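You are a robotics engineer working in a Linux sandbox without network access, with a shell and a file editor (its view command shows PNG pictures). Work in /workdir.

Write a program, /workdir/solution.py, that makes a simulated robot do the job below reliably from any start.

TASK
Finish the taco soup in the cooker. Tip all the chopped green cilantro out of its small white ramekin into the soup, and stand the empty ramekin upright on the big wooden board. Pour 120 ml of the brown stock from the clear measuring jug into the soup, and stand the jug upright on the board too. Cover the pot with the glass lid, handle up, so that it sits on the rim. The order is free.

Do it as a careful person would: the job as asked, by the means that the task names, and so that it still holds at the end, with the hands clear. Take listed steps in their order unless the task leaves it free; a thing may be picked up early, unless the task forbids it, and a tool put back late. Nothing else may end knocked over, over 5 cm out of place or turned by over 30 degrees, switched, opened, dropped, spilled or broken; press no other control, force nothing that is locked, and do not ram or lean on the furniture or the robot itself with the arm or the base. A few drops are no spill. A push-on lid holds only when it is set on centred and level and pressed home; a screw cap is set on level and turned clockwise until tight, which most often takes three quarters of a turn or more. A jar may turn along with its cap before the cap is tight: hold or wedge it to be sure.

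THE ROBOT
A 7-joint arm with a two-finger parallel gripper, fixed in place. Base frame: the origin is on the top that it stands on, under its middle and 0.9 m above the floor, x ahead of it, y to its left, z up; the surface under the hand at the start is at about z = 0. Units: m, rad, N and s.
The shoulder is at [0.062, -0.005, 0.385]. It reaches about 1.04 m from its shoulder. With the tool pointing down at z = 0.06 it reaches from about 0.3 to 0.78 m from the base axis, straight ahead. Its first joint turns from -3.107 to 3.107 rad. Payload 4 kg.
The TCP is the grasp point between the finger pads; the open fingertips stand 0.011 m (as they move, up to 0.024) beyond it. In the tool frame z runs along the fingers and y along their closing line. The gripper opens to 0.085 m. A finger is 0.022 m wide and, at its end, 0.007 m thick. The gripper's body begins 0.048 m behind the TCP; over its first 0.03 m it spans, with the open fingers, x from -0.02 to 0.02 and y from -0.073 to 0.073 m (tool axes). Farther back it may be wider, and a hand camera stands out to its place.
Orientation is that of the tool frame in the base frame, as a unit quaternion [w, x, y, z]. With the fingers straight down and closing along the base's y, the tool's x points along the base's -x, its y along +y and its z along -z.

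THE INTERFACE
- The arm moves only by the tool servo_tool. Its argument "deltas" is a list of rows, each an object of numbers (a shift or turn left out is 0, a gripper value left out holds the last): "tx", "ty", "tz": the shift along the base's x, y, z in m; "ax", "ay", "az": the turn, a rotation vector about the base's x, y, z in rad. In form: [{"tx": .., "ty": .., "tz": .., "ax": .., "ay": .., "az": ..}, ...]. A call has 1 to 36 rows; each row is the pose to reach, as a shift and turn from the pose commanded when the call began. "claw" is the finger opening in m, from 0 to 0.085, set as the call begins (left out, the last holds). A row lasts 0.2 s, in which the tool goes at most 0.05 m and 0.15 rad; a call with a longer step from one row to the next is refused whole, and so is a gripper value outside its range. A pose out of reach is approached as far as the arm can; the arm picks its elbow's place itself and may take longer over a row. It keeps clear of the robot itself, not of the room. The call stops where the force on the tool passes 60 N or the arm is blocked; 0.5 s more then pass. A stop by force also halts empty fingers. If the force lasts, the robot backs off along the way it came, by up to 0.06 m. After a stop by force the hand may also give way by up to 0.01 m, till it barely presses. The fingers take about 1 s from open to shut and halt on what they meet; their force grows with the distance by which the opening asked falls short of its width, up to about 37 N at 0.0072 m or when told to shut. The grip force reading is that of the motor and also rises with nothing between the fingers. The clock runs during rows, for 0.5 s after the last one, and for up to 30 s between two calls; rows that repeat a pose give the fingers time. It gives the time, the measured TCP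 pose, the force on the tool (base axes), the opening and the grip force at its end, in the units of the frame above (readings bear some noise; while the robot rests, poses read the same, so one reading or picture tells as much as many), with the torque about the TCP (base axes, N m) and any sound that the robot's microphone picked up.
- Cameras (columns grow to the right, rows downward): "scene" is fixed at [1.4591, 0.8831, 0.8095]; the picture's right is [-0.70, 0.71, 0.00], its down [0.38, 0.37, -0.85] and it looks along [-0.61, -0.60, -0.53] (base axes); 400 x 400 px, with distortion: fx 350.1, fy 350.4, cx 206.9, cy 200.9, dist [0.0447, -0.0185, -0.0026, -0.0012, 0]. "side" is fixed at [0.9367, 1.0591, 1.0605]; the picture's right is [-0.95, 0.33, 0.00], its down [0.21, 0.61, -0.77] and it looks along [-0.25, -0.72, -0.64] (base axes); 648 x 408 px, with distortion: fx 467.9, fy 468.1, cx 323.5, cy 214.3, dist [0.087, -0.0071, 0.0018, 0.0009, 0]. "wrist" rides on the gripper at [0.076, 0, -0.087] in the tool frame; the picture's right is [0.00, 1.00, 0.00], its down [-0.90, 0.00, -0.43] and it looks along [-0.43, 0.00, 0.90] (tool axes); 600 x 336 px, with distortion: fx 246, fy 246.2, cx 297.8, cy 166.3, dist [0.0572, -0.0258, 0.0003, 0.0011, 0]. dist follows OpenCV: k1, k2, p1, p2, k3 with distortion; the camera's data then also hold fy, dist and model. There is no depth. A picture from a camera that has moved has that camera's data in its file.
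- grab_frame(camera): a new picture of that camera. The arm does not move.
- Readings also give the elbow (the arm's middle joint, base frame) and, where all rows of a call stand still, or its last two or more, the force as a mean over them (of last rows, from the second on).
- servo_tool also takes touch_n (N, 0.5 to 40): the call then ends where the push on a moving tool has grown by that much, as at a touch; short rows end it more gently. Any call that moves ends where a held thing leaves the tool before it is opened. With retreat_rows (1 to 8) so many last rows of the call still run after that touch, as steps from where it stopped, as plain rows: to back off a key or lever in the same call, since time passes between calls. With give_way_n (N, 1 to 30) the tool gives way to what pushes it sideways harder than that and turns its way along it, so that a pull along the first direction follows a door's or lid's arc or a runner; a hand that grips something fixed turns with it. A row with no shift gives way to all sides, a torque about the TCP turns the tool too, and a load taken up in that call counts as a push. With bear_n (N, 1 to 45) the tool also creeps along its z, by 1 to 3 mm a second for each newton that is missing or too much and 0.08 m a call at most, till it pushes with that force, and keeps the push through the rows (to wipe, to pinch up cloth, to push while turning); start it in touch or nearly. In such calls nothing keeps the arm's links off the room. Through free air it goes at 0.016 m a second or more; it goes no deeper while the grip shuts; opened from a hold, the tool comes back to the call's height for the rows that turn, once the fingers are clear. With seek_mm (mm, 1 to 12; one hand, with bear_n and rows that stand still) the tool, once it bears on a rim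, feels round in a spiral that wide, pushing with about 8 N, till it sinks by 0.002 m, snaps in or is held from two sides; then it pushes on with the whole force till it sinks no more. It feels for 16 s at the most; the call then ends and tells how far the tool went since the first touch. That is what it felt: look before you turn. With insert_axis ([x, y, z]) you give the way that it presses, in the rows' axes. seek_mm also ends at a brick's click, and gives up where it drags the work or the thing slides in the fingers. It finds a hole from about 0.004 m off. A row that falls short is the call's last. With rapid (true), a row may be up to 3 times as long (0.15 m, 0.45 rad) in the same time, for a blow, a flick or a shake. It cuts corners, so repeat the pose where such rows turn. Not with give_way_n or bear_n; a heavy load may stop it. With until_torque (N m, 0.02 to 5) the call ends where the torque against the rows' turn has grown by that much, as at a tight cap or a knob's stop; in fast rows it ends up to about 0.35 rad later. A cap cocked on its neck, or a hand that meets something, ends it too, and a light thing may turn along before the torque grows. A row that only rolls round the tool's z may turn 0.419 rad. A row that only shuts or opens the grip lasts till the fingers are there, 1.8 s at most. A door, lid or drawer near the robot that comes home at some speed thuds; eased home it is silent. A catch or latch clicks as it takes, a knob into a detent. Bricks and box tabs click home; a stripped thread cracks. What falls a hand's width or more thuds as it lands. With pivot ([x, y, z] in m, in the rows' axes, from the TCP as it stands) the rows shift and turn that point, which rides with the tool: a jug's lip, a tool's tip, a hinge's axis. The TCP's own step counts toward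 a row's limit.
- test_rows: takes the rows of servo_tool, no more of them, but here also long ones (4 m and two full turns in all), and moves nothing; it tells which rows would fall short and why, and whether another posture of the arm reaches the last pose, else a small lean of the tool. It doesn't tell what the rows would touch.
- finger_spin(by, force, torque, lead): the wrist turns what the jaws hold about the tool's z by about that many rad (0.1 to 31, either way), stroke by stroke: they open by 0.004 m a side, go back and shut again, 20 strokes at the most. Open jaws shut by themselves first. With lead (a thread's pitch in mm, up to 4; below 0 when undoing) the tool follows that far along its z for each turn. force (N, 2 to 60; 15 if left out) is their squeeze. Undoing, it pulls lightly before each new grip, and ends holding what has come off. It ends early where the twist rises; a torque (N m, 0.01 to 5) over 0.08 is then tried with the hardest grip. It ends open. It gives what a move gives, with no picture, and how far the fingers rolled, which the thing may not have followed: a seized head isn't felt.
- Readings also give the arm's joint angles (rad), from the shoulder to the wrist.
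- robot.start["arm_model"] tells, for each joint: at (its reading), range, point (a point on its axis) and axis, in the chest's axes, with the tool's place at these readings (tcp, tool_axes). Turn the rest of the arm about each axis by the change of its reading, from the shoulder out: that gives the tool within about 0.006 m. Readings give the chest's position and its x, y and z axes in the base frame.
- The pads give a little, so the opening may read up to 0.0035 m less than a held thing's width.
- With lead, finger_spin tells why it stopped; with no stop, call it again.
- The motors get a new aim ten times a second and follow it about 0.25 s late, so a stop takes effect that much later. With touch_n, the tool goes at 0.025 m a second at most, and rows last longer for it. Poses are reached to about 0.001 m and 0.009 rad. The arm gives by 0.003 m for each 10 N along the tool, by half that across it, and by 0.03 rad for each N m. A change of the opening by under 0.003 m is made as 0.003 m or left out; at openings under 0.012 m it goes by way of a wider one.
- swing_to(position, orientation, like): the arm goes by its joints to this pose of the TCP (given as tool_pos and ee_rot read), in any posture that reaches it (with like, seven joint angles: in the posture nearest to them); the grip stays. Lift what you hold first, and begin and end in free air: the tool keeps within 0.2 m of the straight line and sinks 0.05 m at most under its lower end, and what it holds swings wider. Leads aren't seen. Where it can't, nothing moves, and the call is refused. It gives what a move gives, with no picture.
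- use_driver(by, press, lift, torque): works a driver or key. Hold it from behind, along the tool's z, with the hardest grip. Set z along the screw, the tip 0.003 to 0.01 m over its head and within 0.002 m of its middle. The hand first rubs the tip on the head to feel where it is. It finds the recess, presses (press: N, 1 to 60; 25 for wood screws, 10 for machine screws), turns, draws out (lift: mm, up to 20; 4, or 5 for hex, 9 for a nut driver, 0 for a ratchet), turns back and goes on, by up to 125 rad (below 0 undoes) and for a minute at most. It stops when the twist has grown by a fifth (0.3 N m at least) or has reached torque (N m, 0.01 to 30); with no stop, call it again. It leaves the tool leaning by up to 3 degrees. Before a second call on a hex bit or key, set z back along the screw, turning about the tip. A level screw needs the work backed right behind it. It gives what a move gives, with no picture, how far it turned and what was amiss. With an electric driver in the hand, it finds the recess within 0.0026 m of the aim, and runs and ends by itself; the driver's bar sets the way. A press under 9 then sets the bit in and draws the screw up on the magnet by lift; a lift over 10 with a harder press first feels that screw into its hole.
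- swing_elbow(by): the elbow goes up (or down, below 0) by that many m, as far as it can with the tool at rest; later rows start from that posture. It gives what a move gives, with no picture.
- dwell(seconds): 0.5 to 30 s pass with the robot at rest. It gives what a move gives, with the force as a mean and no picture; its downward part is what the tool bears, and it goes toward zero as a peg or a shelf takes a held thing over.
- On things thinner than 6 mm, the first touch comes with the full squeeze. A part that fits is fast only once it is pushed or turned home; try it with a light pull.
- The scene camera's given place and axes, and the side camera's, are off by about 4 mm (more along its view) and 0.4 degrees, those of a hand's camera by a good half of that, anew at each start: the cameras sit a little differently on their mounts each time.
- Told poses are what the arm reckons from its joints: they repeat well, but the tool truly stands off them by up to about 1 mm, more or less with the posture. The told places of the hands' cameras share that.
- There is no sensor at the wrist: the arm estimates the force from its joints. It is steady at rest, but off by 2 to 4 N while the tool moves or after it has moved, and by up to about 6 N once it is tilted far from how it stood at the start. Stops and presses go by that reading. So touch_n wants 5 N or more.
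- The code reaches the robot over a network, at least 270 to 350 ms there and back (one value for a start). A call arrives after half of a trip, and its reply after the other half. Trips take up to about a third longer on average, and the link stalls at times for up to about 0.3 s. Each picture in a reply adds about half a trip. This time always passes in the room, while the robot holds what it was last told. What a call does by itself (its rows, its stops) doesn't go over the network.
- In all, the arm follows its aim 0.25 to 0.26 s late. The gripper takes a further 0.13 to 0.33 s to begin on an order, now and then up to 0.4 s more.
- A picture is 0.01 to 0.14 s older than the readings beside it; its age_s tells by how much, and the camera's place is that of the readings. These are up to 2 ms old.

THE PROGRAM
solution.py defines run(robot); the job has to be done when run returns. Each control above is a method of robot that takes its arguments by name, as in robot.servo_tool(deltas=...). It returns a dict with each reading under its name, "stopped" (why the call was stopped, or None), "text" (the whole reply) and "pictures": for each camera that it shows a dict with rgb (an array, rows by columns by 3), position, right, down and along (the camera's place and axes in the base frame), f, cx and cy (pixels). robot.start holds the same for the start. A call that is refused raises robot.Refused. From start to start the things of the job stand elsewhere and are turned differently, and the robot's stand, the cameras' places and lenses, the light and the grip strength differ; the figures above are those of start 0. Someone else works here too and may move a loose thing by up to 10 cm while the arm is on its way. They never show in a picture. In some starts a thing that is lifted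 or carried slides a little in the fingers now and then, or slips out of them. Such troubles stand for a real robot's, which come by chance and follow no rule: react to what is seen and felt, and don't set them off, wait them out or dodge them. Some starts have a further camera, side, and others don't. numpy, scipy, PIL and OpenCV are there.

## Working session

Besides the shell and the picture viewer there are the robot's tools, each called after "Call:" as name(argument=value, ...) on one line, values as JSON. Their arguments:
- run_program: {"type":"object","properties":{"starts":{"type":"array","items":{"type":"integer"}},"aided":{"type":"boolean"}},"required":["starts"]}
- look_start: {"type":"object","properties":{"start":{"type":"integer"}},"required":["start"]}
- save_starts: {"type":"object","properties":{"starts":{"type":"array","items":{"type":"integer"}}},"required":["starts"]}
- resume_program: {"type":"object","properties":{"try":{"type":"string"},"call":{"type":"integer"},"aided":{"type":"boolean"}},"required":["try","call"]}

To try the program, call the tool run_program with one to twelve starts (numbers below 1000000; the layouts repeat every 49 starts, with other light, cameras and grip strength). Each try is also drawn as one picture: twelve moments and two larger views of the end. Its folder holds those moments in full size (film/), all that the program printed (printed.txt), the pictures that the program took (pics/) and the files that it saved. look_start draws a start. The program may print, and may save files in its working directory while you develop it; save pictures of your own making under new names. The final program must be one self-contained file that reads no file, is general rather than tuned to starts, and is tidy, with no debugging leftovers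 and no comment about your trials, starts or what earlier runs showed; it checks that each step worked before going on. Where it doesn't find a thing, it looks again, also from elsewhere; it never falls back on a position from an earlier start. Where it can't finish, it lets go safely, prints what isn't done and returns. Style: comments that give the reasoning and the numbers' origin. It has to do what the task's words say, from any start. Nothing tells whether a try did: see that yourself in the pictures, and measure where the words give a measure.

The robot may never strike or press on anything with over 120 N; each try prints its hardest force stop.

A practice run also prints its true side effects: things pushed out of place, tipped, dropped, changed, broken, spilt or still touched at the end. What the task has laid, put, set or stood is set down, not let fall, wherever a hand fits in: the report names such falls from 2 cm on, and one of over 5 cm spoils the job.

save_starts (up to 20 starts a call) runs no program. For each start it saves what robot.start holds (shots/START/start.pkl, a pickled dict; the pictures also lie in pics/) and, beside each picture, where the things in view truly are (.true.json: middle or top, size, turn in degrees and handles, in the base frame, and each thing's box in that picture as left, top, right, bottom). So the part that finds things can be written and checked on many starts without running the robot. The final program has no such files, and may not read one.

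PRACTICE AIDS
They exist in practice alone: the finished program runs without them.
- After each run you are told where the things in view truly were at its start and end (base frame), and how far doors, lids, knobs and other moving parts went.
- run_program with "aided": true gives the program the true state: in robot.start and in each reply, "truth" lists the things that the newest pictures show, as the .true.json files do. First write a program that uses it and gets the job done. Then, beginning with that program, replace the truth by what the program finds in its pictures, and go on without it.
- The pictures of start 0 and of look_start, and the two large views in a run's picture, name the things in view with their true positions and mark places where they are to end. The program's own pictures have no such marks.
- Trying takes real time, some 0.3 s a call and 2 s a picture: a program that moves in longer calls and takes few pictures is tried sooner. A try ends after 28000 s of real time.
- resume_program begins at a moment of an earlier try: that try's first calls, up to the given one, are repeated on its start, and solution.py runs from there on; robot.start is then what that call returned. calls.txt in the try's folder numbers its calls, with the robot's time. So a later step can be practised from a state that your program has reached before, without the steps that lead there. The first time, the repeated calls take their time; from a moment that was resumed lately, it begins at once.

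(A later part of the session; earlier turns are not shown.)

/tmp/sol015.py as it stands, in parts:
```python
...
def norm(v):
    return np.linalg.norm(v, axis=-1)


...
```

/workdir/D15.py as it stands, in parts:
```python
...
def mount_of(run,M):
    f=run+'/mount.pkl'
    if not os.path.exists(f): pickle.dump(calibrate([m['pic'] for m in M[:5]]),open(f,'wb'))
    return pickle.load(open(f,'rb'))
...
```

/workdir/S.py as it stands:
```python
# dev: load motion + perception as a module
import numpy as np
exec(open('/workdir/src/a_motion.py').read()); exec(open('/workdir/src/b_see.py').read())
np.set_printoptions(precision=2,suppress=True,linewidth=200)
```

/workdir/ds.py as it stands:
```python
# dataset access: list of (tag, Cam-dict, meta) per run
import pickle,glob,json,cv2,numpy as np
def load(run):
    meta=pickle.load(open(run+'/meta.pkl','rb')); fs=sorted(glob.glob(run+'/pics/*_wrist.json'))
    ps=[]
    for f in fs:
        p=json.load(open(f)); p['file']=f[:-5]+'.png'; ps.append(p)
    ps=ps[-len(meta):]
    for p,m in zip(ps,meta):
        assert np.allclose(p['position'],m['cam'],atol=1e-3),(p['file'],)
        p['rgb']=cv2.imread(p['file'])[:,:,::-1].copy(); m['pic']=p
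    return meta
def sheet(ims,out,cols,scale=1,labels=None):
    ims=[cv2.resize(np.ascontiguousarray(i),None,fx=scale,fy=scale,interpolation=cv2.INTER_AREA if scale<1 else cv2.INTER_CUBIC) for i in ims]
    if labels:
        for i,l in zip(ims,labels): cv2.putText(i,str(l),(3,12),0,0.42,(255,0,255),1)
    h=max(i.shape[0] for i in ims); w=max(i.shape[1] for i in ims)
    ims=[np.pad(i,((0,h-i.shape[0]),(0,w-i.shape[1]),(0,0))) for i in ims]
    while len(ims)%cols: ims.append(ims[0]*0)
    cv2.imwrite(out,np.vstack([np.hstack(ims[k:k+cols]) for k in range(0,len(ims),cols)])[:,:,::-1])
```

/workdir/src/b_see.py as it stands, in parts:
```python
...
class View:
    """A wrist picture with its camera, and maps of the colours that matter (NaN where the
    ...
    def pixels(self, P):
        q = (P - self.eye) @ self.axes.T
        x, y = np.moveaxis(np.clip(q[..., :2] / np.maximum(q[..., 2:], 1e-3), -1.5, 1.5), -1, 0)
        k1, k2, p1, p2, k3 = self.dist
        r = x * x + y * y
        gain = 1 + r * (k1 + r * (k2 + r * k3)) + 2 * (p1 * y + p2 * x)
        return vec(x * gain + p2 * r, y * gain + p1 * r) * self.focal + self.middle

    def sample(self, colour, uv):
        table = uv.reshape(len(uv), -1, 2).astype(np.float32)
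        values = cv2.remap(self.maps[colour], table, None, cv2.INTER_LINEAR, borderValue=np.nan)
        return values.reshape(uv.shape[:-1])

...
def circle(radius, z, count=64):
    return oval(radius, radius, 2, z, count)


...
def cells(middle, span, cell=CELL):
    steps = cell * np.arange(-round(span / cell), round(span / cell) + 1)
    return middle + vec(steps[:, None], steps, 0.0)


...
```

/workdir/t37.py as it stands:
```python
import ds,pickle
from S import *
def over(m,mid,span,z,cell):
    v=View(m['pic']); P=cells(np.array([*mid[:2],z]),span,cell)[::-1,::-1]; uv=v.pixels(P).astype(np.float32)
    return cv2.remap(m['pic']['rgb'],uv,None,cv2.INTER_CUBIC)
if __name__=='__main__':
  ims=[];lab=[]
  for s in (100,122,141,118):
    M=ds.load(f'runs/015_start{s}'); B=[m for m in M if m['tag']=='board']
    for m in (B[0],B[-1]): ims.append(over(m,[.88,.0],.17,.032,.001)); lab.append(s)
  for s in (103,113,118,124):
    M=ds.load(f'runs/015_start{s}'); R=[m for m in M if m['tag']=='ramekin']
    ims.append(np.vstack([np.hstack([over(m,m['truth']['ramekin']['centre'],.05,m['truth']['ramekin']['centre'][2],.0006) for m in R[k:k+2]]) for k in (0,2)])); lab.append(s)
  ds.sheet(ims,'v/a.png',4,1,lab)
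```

View /workdir/v/a.png

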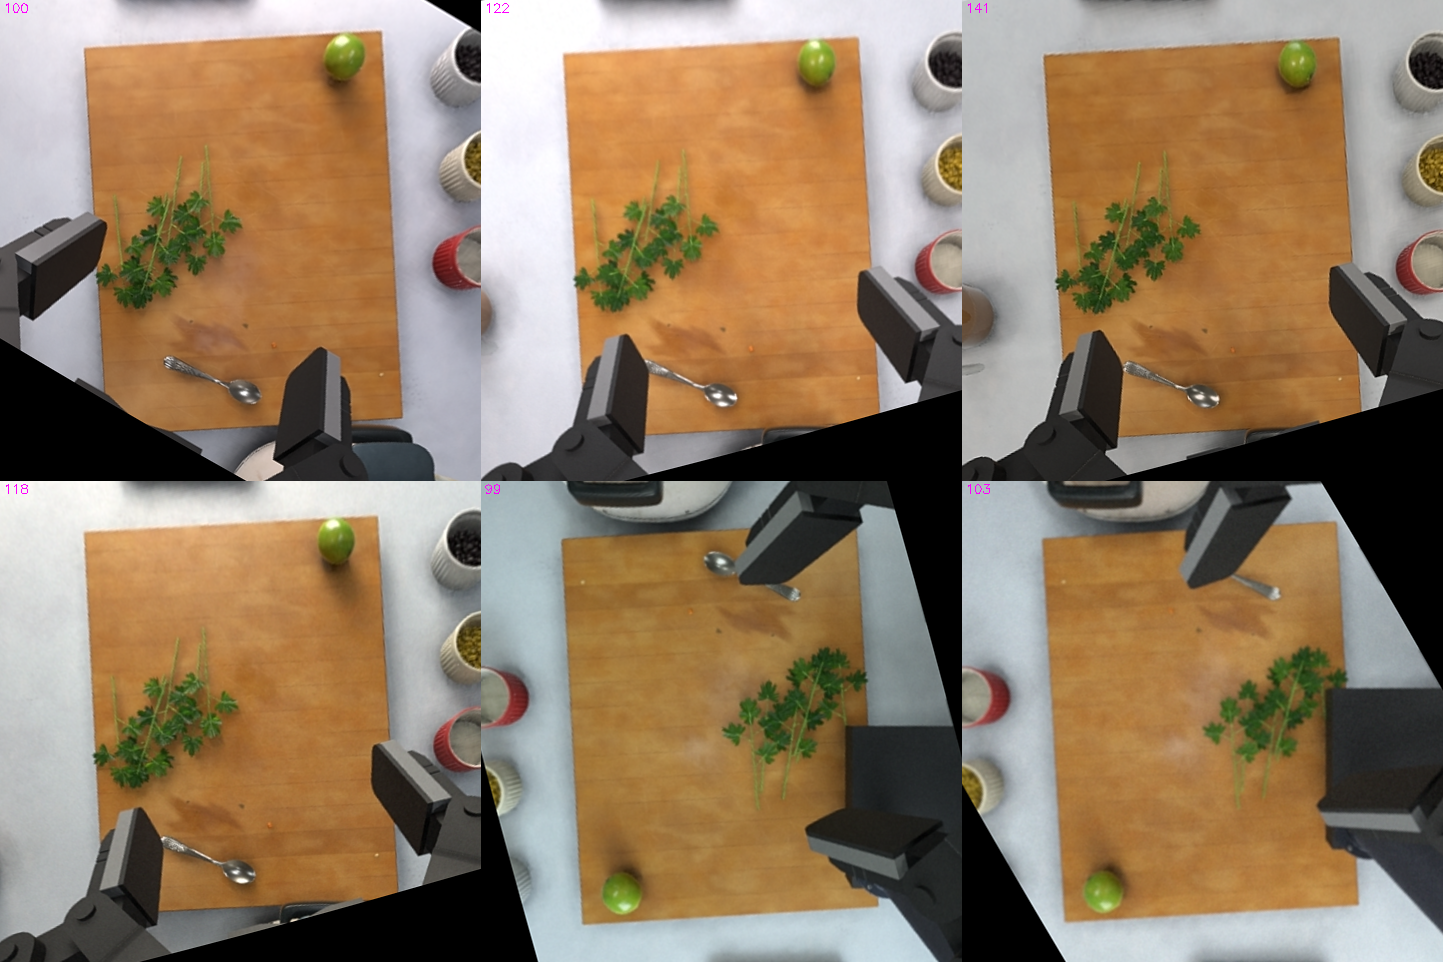

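```bash
cd /workdir && cat > t43.py <<'E'
from t37 import *
import glob
ims=[];lab=[]
for run in sorted(glob.glob('runs/015_start*')):
    M=ds.load(run); B=[m for m in M if m['tag']=='way']
    if not B: continue
    m=B[0]; n='lid' if norm(m['things']['lid'][0])>0.7 else 'jug'; f=m['things'][n][0]; mid=f*0.85
    im=over(m,mid,.36,0,.002)
    def px(p): return (int((mid[1]-p[1]+.36)/.002),int((mid[0]-p[0]+.36)/.002))
    for r in (0.6,0.7): cv2.circle(im,px([.062,-.005]),int(r/.002),(255,0,0),1)
    ims.append(im); lab.append(run[14:]+n)
ds.sheet(ims,'v/a.png',4,1,lab)
E
python3 t43.py; grep -h -A1 "DRAW" runs/015_start*/log.txt | grep -c DRAW; python3 - <<'E'
import json,glob,numpy as np
rows=[]
for n in range(49):
    T={}
    for f in glob.glob(f'/workdir/shots/{n}/pics/*.true.json'):
        for t in json.load(open(f))['things']: T[t['name']]=t
    if n in(0,1,25): print(n,{k:[round(x,2) for x in v['centre'][:2]] for k,v in T.items()})
    l=T['glass lid']; c=l['centre']; r=np.hypot(c[0]-.062,c[1])
    if r>0.65: rows.append((n,round(c[0],2),round(c[1],2),round(l['yaw'])))
print(rows)
E
```

```text
13Traceback (most recent call last):
  File "<stdin>", line 7, in <module>
KeyError: 'centre'
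```

View /workdir/v/a.png

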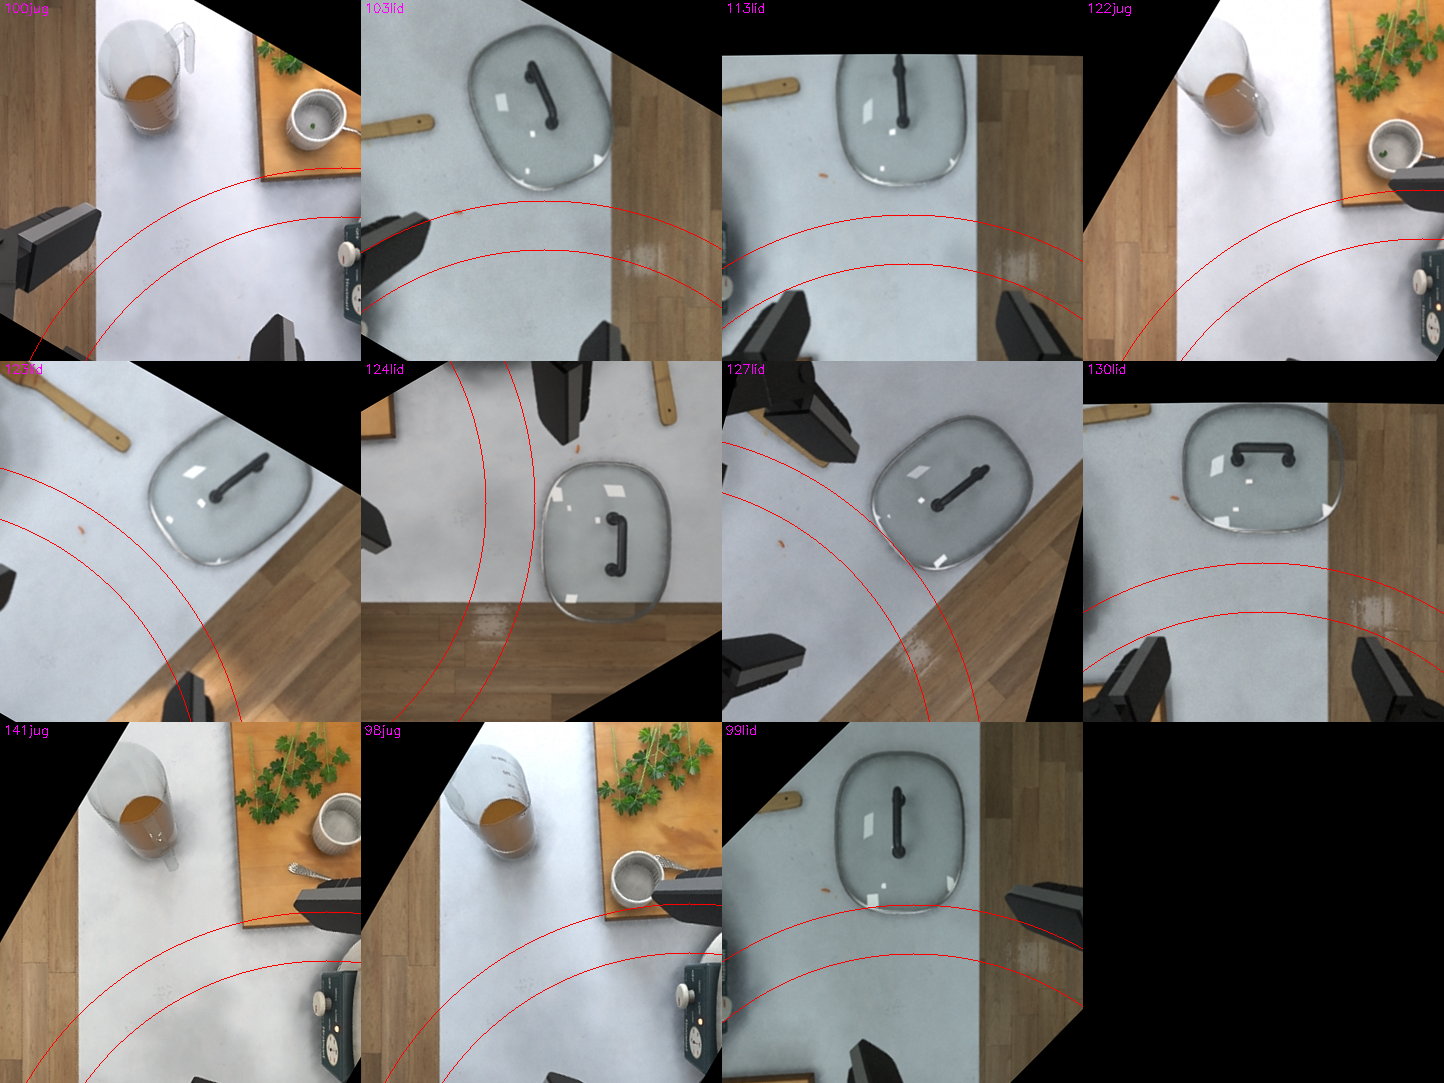

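```bash
cd /workdir && cat > t44.py <<'E'
from t37 import *
from D15 import mount_of
import glob
ims=[];lab=[]
def vw(m,mount):
    v=View(m['pic'],*mount)
    rgb = cv2.GaussianBlur((m['pic']['rgb'] / mount[1] + 4).astype(np.float32), (0, 0), 0.7); v.maps['red']=np.where(np.isnan(v.maps['grey']),np.nan,np.log(rgb[...,0]/rgb[...,1])).astype(np.float32)
    return v
for s in (100,118,99,103,123,127):
    run=f'runs/015_start{s}'; M=ds.load(run); mount=mount_of(run,M); m=[m for m in M if m['tag']=='board'][0]; v=vw(m,mount)
    P=cells(m['things']['board'][0]+[0,0,.032],.33,.0025)[::-1,::-1]; uv=v.pixels(P)
    red=v.sample('red',uv); br=v.sample('brown',uv); med=np.nanmedian(red[br>.5]); print(s,med)
    g=lambda a:np.nan_to_num(a,nan=.5)
    ims.append(np.uint8(255*np.dstack([g(br)]*3))); lab.append(s)
    ims.append(np.uint8(255*np.dstack([np.clip(.5+g(red-med)*2.5,0,1)]*3))); lab.append(s)
for s in (103,113,123,124,127,130,99,100):
    run=f'runs/015_start{s}'; M=ds.load(run); mount=mount_of(run,M); m=[m for m in M if m['tag']=='way'][0]; v=vw(m,mount)
    n='lid' if norm(m['things']['lid'][0])>0.7 else 'jug'
    P=cells(m['things'][n][0]*.85,.33,.0025)[::-1,::-1]; uv=v.pixels(P)
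    ims.append(np.uint8(255*np.dstack([g(v.sample('pale',uv))]*3))); lab.append(s)
ds.sheet(ims,'v/a.png',6,1,lab)
E
python3 t44.py
```

```text
100 0.39899755
118 0.38463828
99 0.3806374
103 0.3842455
123 0.38005465
127 0.39322448
```

View /workdir/v/a.png

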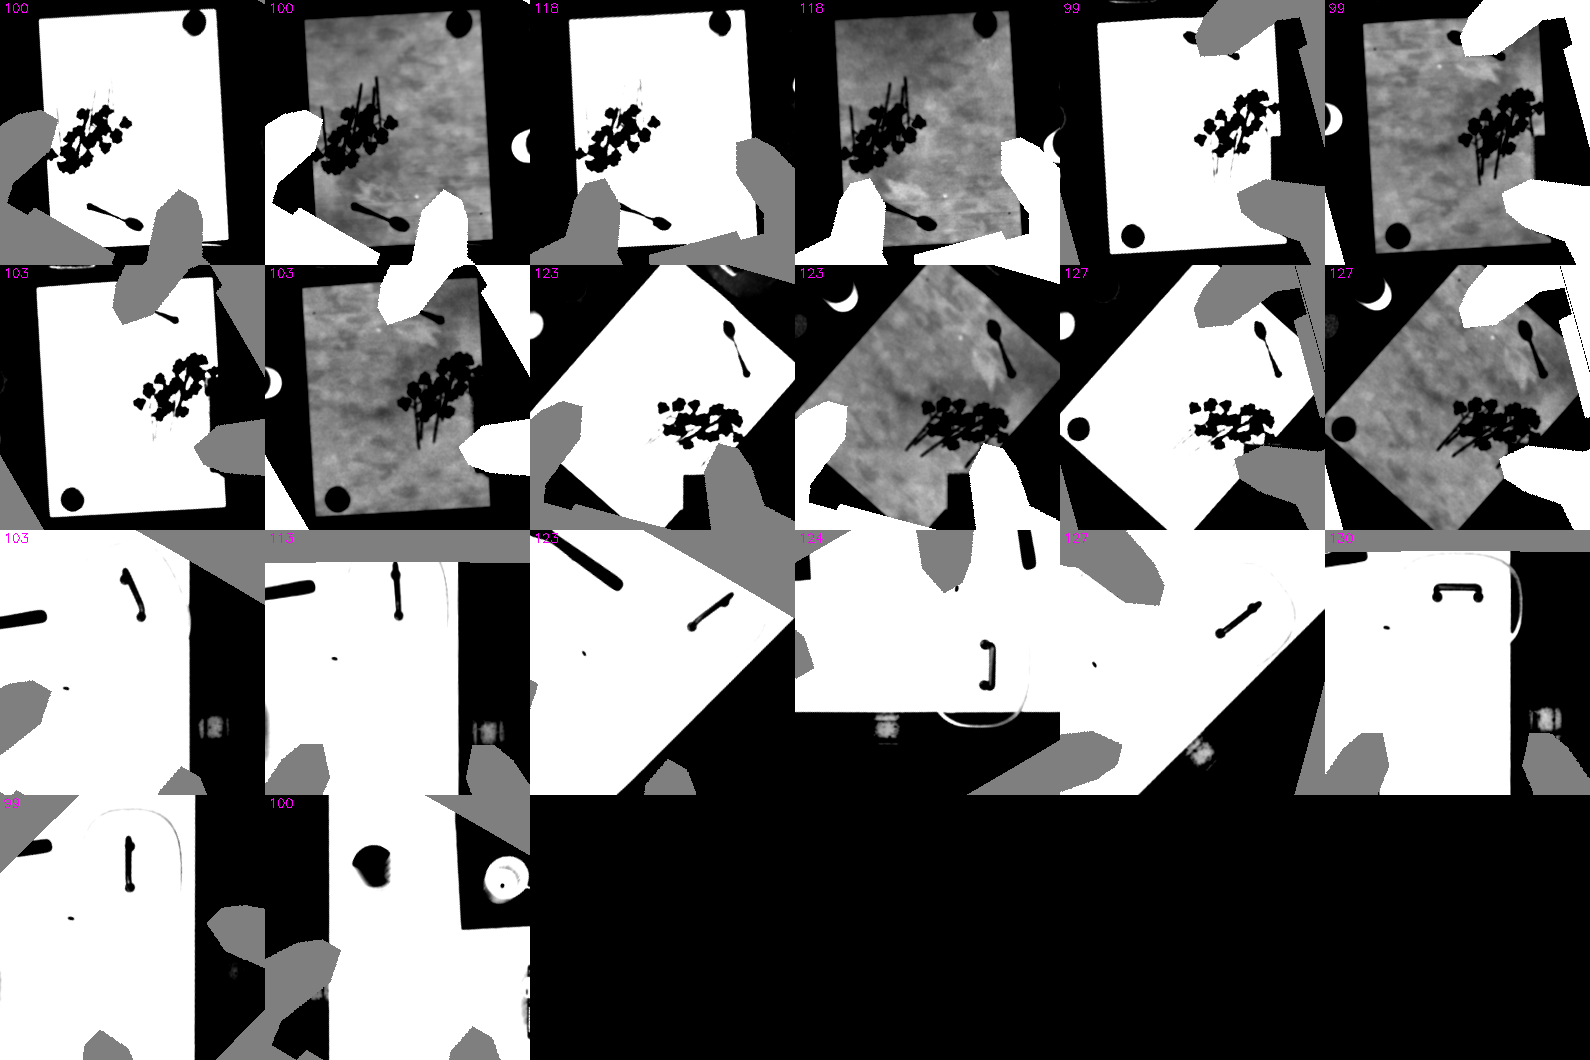

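```bash
cd /workdir && python3 - <<'E'
import pickle,glob,json
for run in sorted(glob.glob('runs/015_start*')):
    M=pickle.load(open(run+'/meta.pkl','rb')); t=M[-1]['truth']
    print(run[14:],*[(n,t[n]['centre'],t[n]['tilt'],t[n]['foot_top_z'][0]) for n in('jug','ramekin')])
for n in (0,1):
    T={}
    for f in glob.glob(f'/workdir/shots/{n}/pics/*.true.json'):
        for t in json.load(open(f))['things']: T[t['name']]=t
    print(n,{k:[round(x,2) for x in v.get('centre',[])] for k,v in T.items()})
E
ls runs/015_start118
```

```text
100 ('jug', [0.908, -0.047, 0.105], 0, 0.032) ('ramekin', [0.818, 0.08, 0.058], 4, 0.03)
103 ('jug', [0.079, 0.543, 0.105], 0, 0.032) ('ramekin', [0.222, 0.519, 0.055], 0, 0.032)
113 ('jug', [0.129, 0.547, 0.105], 0, 0.032) ('ramekin', [0.277, 0.509, 0.055], 0, 0.032)
118 ('jug', [0.885, -0.053, 0.106], 2, 0.031) ('ramekin', [0.787, 0.095, 0.055], 0, 0.032)
122 ('jug', [0.882, -0.067, 0.107], 2, 0.031) ('ramekin', [0.814, 0.073, 0.058], 5, 0.03)
123 ('jug', [0.487, 0.253, 0.105], 0, 0.032) ('ramekin', [0.386, 0.371, 0.055], 0, 0.032)
124 ('jug', [0.541, -0.107, 0.105], 0, 0.032) ('ramekin', [0.536, -0.261, 0.055], 0, 0.032)
127 ('jug', [0.199, 0.531, 0.105], 0, 0.032) ('ramekin', [0.322, 0.425, 0.055], 0, 0.032)
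130 ('jug', [0.196, 0.513, 0.105], 0, 0.032) ('ramekin', [0.332, 0.473, 0.055], 0, 0.032)
141 ('jug', [0.799, 0.088, 0.107], 3, 0.031) ('ramekin', [0.9, -0.012, 0.055], 0, 0.032)
98 ('jug', [0.908, -0.012, 0.105], 0, 0.032) ('ramekin', [0.786, 0.108, 0.055], 0, 0.032)
99 ('jug', [0.252, 0.494, 0.105], 0, 0.032) ('ramekin', [0.113, 0.535, 0.055], 0, 0.032)
0 {'cilantro ramekin': [0.59, 0.1, 0.02], 'cooker pot': [0.55, -0.15, 0.14], 'wooden board': [1.03, -0.04, 0.02], 'measuring jug': [0.9, 0.36, 0.07], 'glass lid': [0.05, 0.39, 0.04], 'cooker pot rim': []}
1 {'cilantro ramekin': [0.77, 0.26, 0.02], 'cooker pot': [0.6, 0.5, 0.14], 'wooden board': [0.12, 0.39, 0.02], 'measuring jug': [0.53, -0.04, 0.07], 'glass lid': [0.9, 0.02, 0.04], 'cooker pot rim': [], 'fluted teaspoon': [0.34, 0.35, 0.04], 'cilantro leaf': [0.14, 0.3, 0.04]}
calls.txt
film
film.png
log.txt
meta.pkl
mount.pkl
pics
printed.txt
solution.py
```

```bash
cd /workdir && cat > t44.py <<'E'
from t37 import *
from D15 import mount_of
import glob
ims=[];lab=[]
for s in (100,118,122,141,98,99,103,123,127,130,113,124):
    run=f'runs/015_start{s}'; M=ds.load(run); mount=mount_of(run,M); m=[m for m in M if m['tag']=='board'][0]; v=View(m['pic'],*mount)
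    P=cells(m['things']['board'][0]+[0,0,.032],.33,.0025)[::-1,::-1]; uv=v.pixels(P)
    br=v.sample('brown',uv); w=v.sample('warm',uv); w0=np.nan_to_num(w,nan=0).astype(np.float32)
    d=(w0-ndimage.median_filter(w0,7))/np.nanmedian(w[br>.5])
    im=np.uint8(255*np.dstack([np.clip(.5+d*3,0,1)]*3)); im[abs(d)>0.1]=(255,0,0); im[~(br>.8)]=(0,0,90)
    ims.append(im); lab.append(s)
ds.sheet(ims,'v/a.png',4,1.4,lab)
E
python3 t44.py
```

```text
(no output)
```

View /workdir/v/a.png

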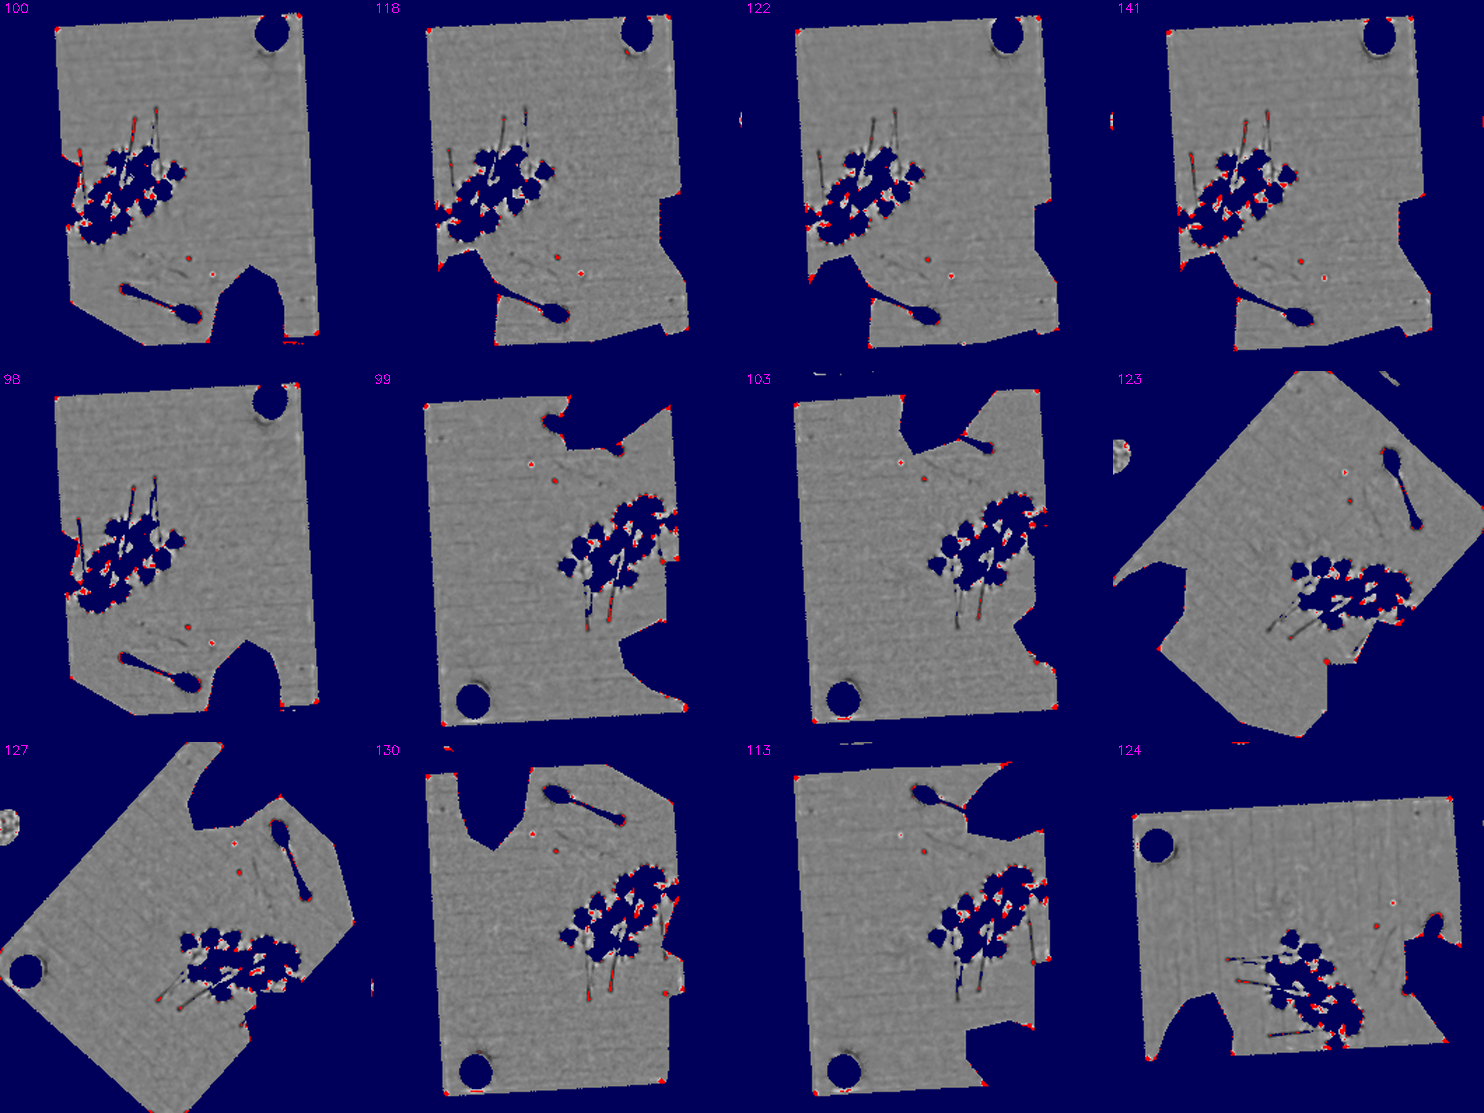

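```bash
cd /workdir && grep -n -A14 "grip lid" runs/015_start130/log.txt | sed -n '1,200p' | grep -v "search\|study" | cut -c1-150 | tail -42; echo; grep -E "refused" runs/015_start98/log.txt | head -30 | cut -c1-170 | awk 'NR%3==1'
```

```text
94-   stop stopped in row 5: the force on the tool changed by as much as was aske None 519.1 [0.7377, 0.1152, 0.0683]
95-   t519.1 w0.0156 [-0.  0.  0.] tilt 0 hand 1.2 z [0.0, 0.081] F [-1.2, 2.0, -6.9]
98-pinpoint err [0.7 2.9 0. ] 1
101-TROUBLE Trouble('the lid is no longer where it was') ['achieve', 'cover_pot', 'move_lid', 'take', 'last_look', 'last_look'] 555.6
--
108:grip lid lean 36 around -158 lip 0 shift [-0.668 -0.723] err [0.1 1.5 0. ] -0
109-   t605.4 w0.0156 [0. 0. 0.] tilt 0 hand 0.1 z [0.012, 0.093] F [-1.4, -0.1, -10.2]
110-down lid [0.701 0.503 0.193] r 0.86 ease 0.62
111-   t610.8 w0.0156 [ 0.  2. -0.] tilt 0 hand 0.2 z [0.268, 0.35] F [0.8, -0.2, -9.6]
112-   t612.6 w0.0156 [ 1.  2. -0.] tilt 1 hand 1.3 z [0.216, 0.306] F [0.4, -1.2, -9.9]
113-TROUBLE Trouble('the arm fell short (out of reach)') ['achieve', 'cover_pot', 'move_lid', 'set_down', 'set_down', 'carry', 'follow'] 612.6
114-   t618.4 w0.0156 [ 0. -0.  0.] tilt 1 hand 1.1 z [0.082, 0.172] F [-0.5, 0.6, -9.0]
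115-   stop stopped in row 5: the force on the tool changed by as much as was aske None 623.2 [0.6961, 0.1446, 0.0681]
116-   t623.2 w0.0156 [ 0.  1. -0.] tilt 0 hand 1.1 z [0.0, 0.081] F [-0.1, 0.0, -8.1]
119-pinpoint err [0.8 2.8 0. ] 1
122:grip lid lean 36 around -158 lip 0 shift [-0.607 -0.026] err [-0.3  1.5  0. ] 0
123-   t670.8 w0.0156 [0. 0. 0.] tilt 0 hand 0.1 z [0.012, 0.093] F [-1.5, 0.9, -10.0]
124-down lid [0.701 0.503 0.193] r 0.86 ease 0.57
125-   t676.2 w0.0156 [ 0.  2. -1.] tilt 0 hand 0.1 z [0.269, 0.35] F [0.1, -1.8, -9.6]
126-   t677.9 w0.0156 [ 1.  2. -1.] tilt 2 hand 1.8 z [0.205, 0.299] F [0.7, 0.1, -9.6]
127-TROUBLE Trouble('the arm fell short (out of reach)') ['achieve', 'cover_pot', 'move_lid', 'set_down', 'set_down', 'carry', 'follow'] 677.9
128-   t683.7 w0.0156 [-1.  0.  0.] tilt 2 hand 1.7 z [0.089, 0.182] F [-1.0, 0.6, -8.8]
129-   stop stopped in row 5: the force on the tool changed by as much as was aske None 688.9 [0.6984, 0.1468, 0.0682]
130-   t688.9 w0.0156 [ 0.  1. -0.] tilt 0 hand 1.7 z [0.0, 0.081] F [-2.0, 0.9, -7.1]
133-pinpoint err [0.4 2.8 0. ] 1
136:grip lid lean 36 around -158 lip 0 shift [-0.726 -0.5  ] err [0.5 1.  0. ] 0
137-   t738.7 w0.0156 [0. 0. 0.] tilt 0 hand 0.2 z [0.011, 0.093] F [-1.0, 1.5, -9.5]
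138-down lid [0.7   0.503 0.193] r 0.86 ease 0.60
139-   t744.1 w0.0156 [ 0.  1. -0.] tilt 0 hand 0.2 z [0.269, 0.352] F [0.5, -1.3, -9.1]
140-   t745.7 w0.0156 [1. 2. 0.] tilt 2 hand 1.6 z [0.208, 0.301] F [-0.6, -0.6, -10.5]
141-TROUBLE Trouble('the arm fell short (out of reach)') ['achieve', 'cover_pot', 'move_lid', 'set_down', 'set_down', 'carry', 'follow'] 745.7
142-   t752.3 w0.0156 [-0.  1.  0.] tilt 2 hand 1.6 z [0.089, 0.181] F [-0.2, 0.9, -8.6]
143-   stop stopped in row 5: the force on the tool changed by as much as was aske None 757.4 [0.7024, 0.15, 0.0677]
144-   t757.4 w0.0156 [ 0.  1. -0.] tilt 0 hand 1.5 z [0.0, 0.081] F [-2.0, 0.7, -7.1]
147-pinpoint err [0.4 2.7 0. ] 1
150:grip lid lean 36 around -158 lip 0 shift [-0.707 -0.566] err [0.2 1.4 0. ] 0
151-   t803.1 w0.0156 [0. 0. 0.] tilt 0 hand 0.1 z [0.011, 0.092] F [-1.0, -0.2, -10.0]
152-down lid [0.7   0.503 0.193] r 0.86 ease 0.62
153-   t808.6 w0.0156 [ 0.  2. -1.] tilt 0 hand 0.1 z [0.269, 0.35] F [0.3, -0.8, -8.8]
154-   t810.3 w0.0156 [ 1.  1. -1.] tilt 1 hand 0.6 z [0.226, 0.31] F [-0.4, -2.1, -10.6]
155-   stop stopped in row 5: the force on the tool changed by as much as was aske None 813.4 [0.7022, 0.5032, 0.261]
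156-   t813.4 w0.0156 [ 1.  2. -1.] tilt 0 hand 0.2 z [0.192, 0.274] F [0.1, -1.9, -6.9]

   refused it found no way there; nothing moved [ 0.14  0.56 -1.46  1.62  0.04  1.32  1.33] [ 1.34  0.21 -0.34  1.5   0.08  1.46 -1.65]
   refused it found no way there; nothing moved [ 0.14  0.56 -1.46  1.62  0.04  1.32  1.33] [ 1.33  0.21 -0.34  1.49  0.07  1.47 -1.64]
   refused it found no way there; nothing moved [ 0.14  0.56 -1.46  1.62  0.04  1.32  1.33] [ 1.33  0.19 -0.35  1.51  0.08  1.45 -1.66]
   refused it found no way there; nothing moved [ 0.11  0.2  -0.04  1.2   0.01  1.74  1.33] [ 1.33  0.21 -0.34  1.5   0.07  1.47 -1.65]
   refused it found no way there; nothing moved [ 0.11  0.2  -0.04  1.2   0.01  1.74  1.33] [ 1.34  0.2  -0.34  1.51  0.08  1.46 -1.66]
   refused it found no way there; nothing moved [ 0.11  0.2  -0.04  1.2   0.01  1.74  1.33] [ 1.33  0.19 -0.35  1.52  0.08  1.44 -1.66]
   refused it found no way there; nothing moved [ 0.7   0.2  -0.04  1.2   0.01  1.74  1.32] [ 1.34  0.2  -0.34  1.5   0.08  1.46 -1.66]
   refused it found no way there; nothing moved [ 0.7   0.2  -0.04  1.2   0.01  1.74  1.32] [ 1.33  0.2  -0.34  1.51  0.08  1.45 -1.66]
   refused it found no way there; nothing moved [ 0.7   0.2  -0.04  1.2   0.01  1.74  1.32] [1.34 0.2  0.   1.2  0.   1.74 1.32]
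   refused it found no way there; nothing moved [ 0.7   0.2  -0.04  1.2   0.01  1.74  1.32] [ 1.34  0.2  -0.34  1.5   0.08  1.46 -1.66]
```

```bash
cd /workdir && python3 - <<'E'
import cv2,numpy as np,glob
ims=[]
for n in (0,1,25,26,32):
    for f in sorted(glob.glob(f'shots/{n}/pics/*_side.png'))+sorted(glob.glob(f'shots/{n}/pics/*_scene.png')):
        im=cv2.imread(f); cv2.putText(im,f[6:],(3,12),0,0.42,(255,0,255),1); ims.append(cv2.resize(im,(int(im.shape[1]*400/im.shape[0]),400)))
print(len(ims))
W=1500; rows=[[]]
for i in ims:
    if sum(x.shape[1] for x in rows[-1])+i.shape[1]>W: rows.append([])
    rows[-1].append(i)
rows=[np.hstack(r) for r in rows]
cv2.imwrite('v/a.png',np.vstack([np.pad(r,((0,0),(0,W-r.shape[1]),(0,0))) for r in rows]))
E
grep -h "refused" runs/01[345]_start*/log.txt 2>/dev/null | sed -E 's/.*\] \[/[/' | awk '{print}' | sort | uniq -c | sort -rn | head -30; grep -c refused runs/015_start*/log.txt | tr '\n' ' '
```

```text
10
     36 [ 1.34  0.2  -0.34  1.5   0.08  1.46 -1.66]
     36 [ 1.33  0.21 -0.34  1.5   0.07  1.47 -1.65]
     32 [ 1.33  0.19 -0.35  1.52  0.08  1.44 -1.66]
     28 [ 1.34  0.21 -0.34  1.5   0.08  1.46 -1.65]
     28 [ 1.34  0.2  -0.34  1.51  0.08  1.46 -1.66]
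     24 [ 1.33  0.19 -0.35  1.51  0.08  1.45 -1.66]
     20 [ 1.33  0.21 -0.34  1.49  0.07  1.47 -1.65]
     16 [ 1.33  0.2  -0.34  1.51  0.08  1.45 -1.66]
     12 [ 1.34  0.2  -0.34  1.51  0.08  1.45 -1.66]
      8 [ 1.33  0.21 -0.34  1.49  0.07  1.47 -1.64]
      8 [ 1.33  0.19 -0.35  1.52  0.08  1.45 -1.66]
      5 [ 0.54 -0.23 -0.57  1.56 -0.29  1.18  0.28]
      4 [ 1.33  0.2  -0.34  1.5   0.08  1.46 -1.65]
      4 [ 1.33  0.19 -0.34  1.51  0.08  1.45 -1.66]
      3 [-1.54 -0.21 -0.6   1.55 -0.27  1.16  0.25]
      3 [-1.41 -0.17 -0.01  1.56 -0.    1.13  0.  ]
      3 [-0.72 -0.17 -0.    1.56 -0.01  1.13  0.02]
      2 [-0.58 -0.24  0.58  1.58  0.27  1.16 -0.24]
      1 [1.34 0.2  0.   1.2  0.   1.74 1.32]
      1 [-0.5  -0.21 -0.64  1.99  0.4   1.15 -1.33]
      1 [-0.26 -0.32  0.05  1.76  0.41  1.11 -0.64]
      1 [ 1.52  0.16  0.13  1.65  0.18  0.89 -0.44]
      1 [ 1.52  0.11 -0.02  1.71 -0.02  0.84  0.05]
      1 [ 1.47  0.32 -0.28  1.46  0.56  1.21 -1.29]
      1 [ 1.46  0.16  0.13  1.66  0.18  0.89 -0.44]
      1 [ 1.46  0.16  0.13  1.65  0.18  0.89 -0.44]
      1 [ 1.38  0.32 -0.28  1.45  0.56  1.21 -1.29]
      1 [ 1.37  0.14 -0.01  1.68 -0.    0.85  0.01]
      1 [ 1.28  0.24 -0.41  1.57  0.51  1.05 -1.  ]
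      1 [ 1.2   0.16 -0.54  1.68  0.34  0.9  -0.57]
runs/015_start100/log.txt:0 runs/015_start103/log.txt:2 runs/015_start113/log.txt:1 runs/015_start118/log.txt:0 runs/015_start122/log.txt:0 runs/015_start123/log.txt:0 runs/015_start124/log.txt:2 runs/015_start127/log.txt:0 runs/015_start130/log.txt:0 runs/015_start141/log.txt:0 runs/015_start98/log.txt:257 runs/015_start99/log.txt:0 
```

View /workdir/v/a.png

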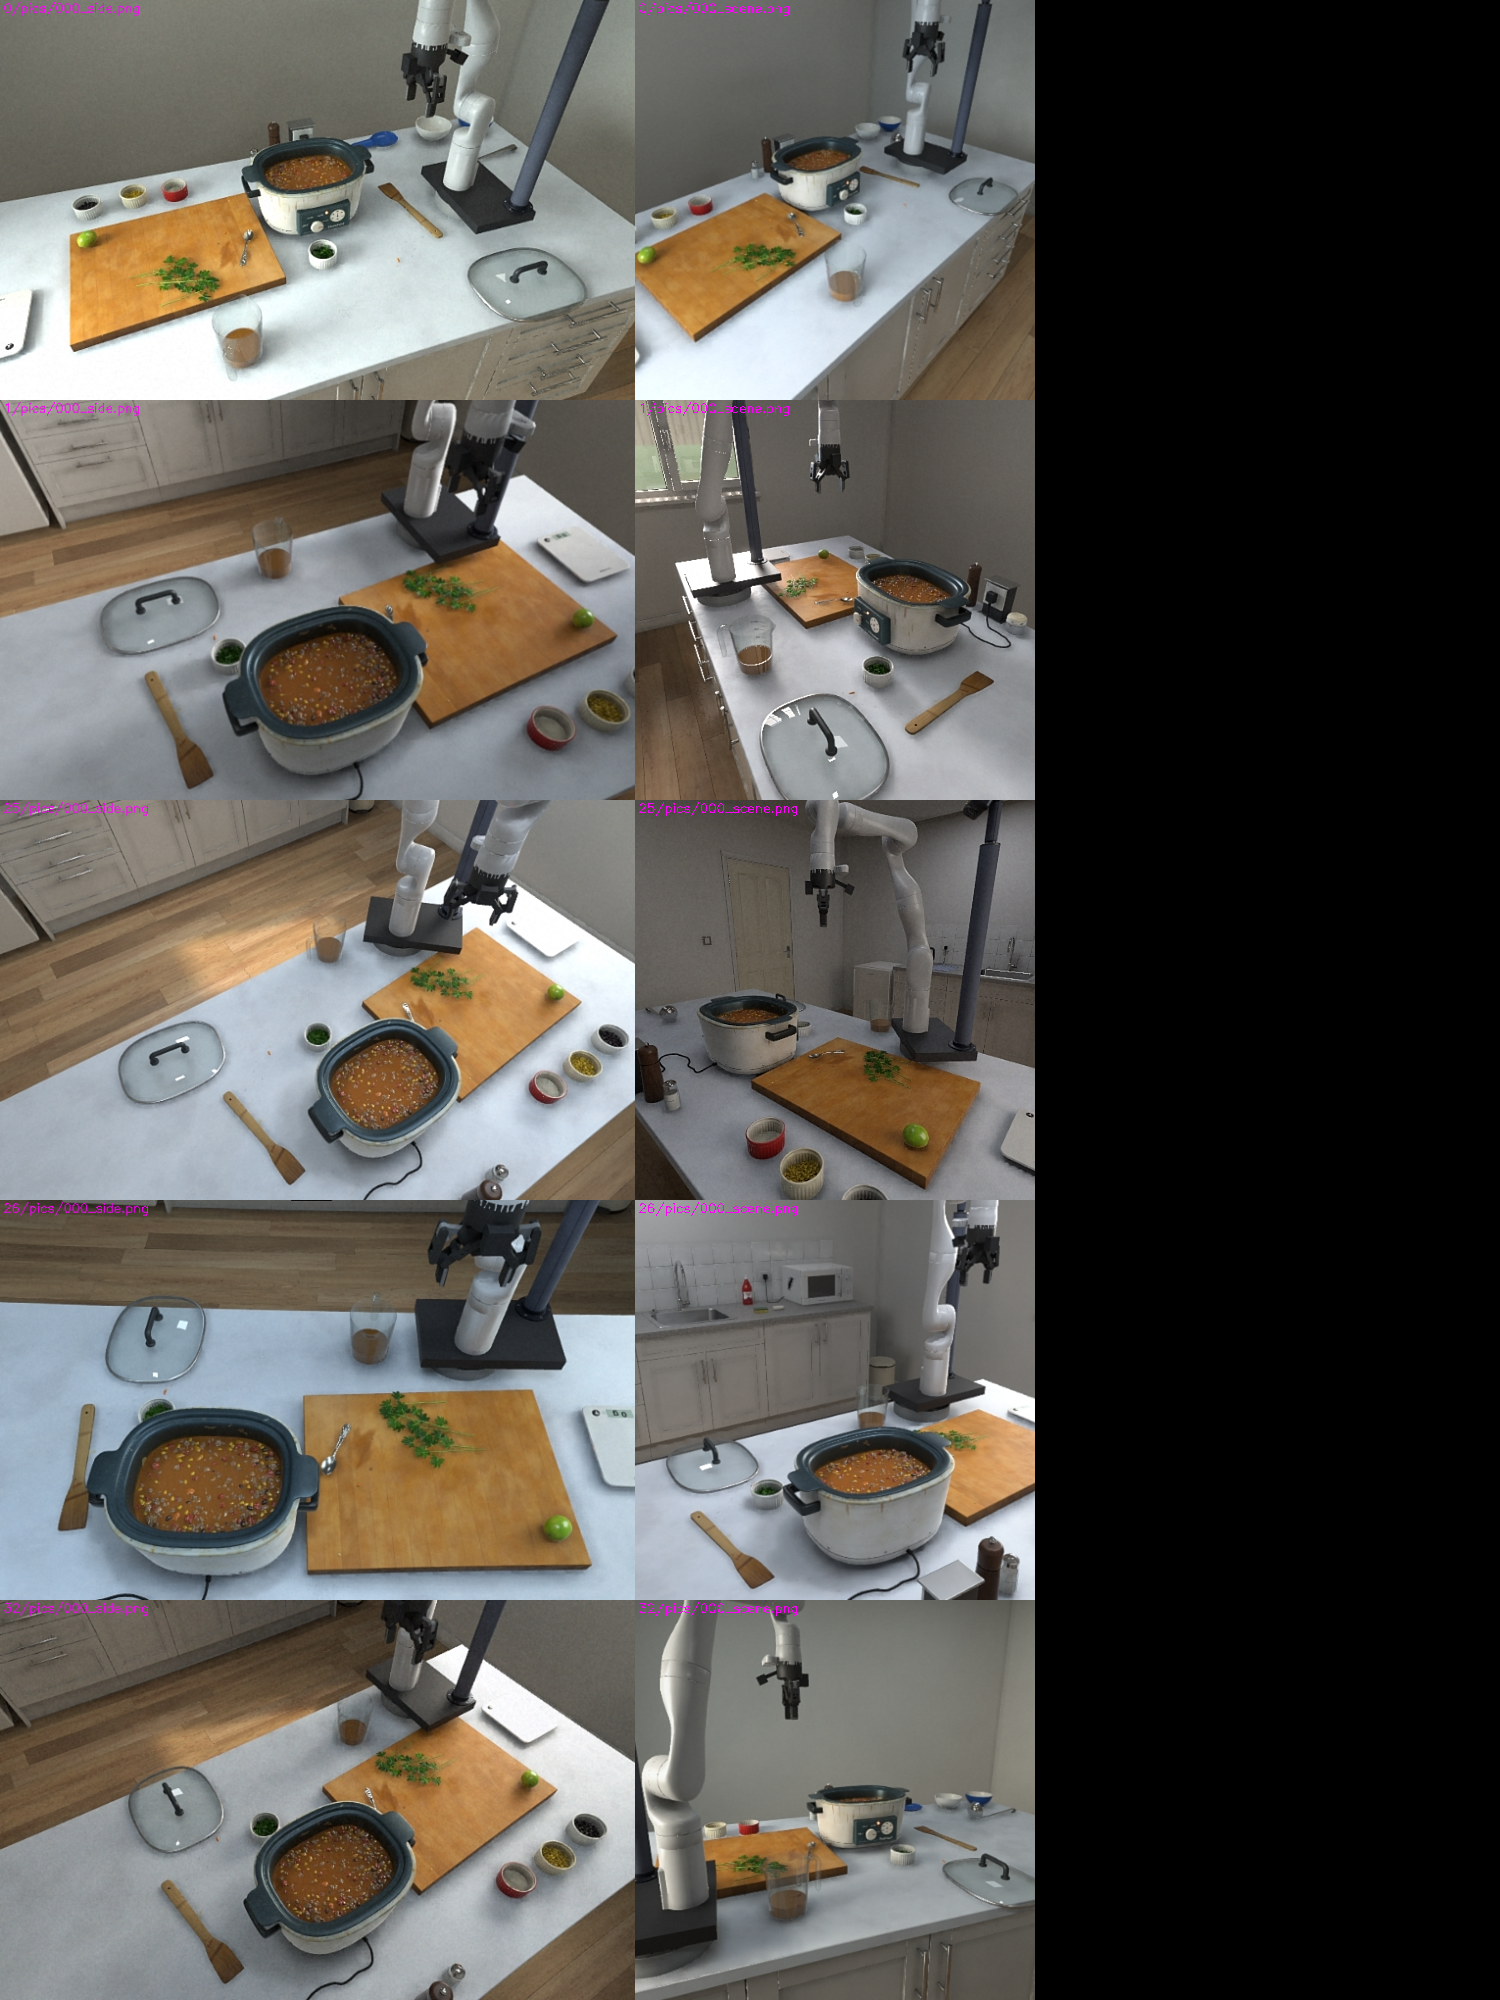

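```bash
cd /workdir && grep -m3 swing runs/015_start98/calls.txt | cut -c1-400; grep -c swing runs/01[345]_start*/calls.txt | tr '\n' ' ' | sed 's/runs\///g; s/\/calls.txt//g'; grep swing runs/015_start98/calls.txt | tail -2 | cut -c1-400
```

```text
1 6.5 s swing_to
3 9.0 s swing_to
5 12.3 s swing_to
013_start0:17 013_start24:20 013_start25:17 013_start26:17 013_start3:17 013_start32:17 013_start41:17 013_start8:17 014_start0:22 014_start1:18 014_start10:18 014_start14:18 014_start17:18 014_start2:22 014_start20:18 014_start21:18 014_start25:18 014_start3:18 014_start5:18 014_start7:20 015_start100:42 015_start103:46 015_start113:70 015_start118:38 015_start122:55 015_start123:40 015_start124:48 015_start127:33 015_start130:49 015_start141:50 015_start98:92 015_start99:31 368 1117.1 s swing_to
369 1120.8 s swing_to
```

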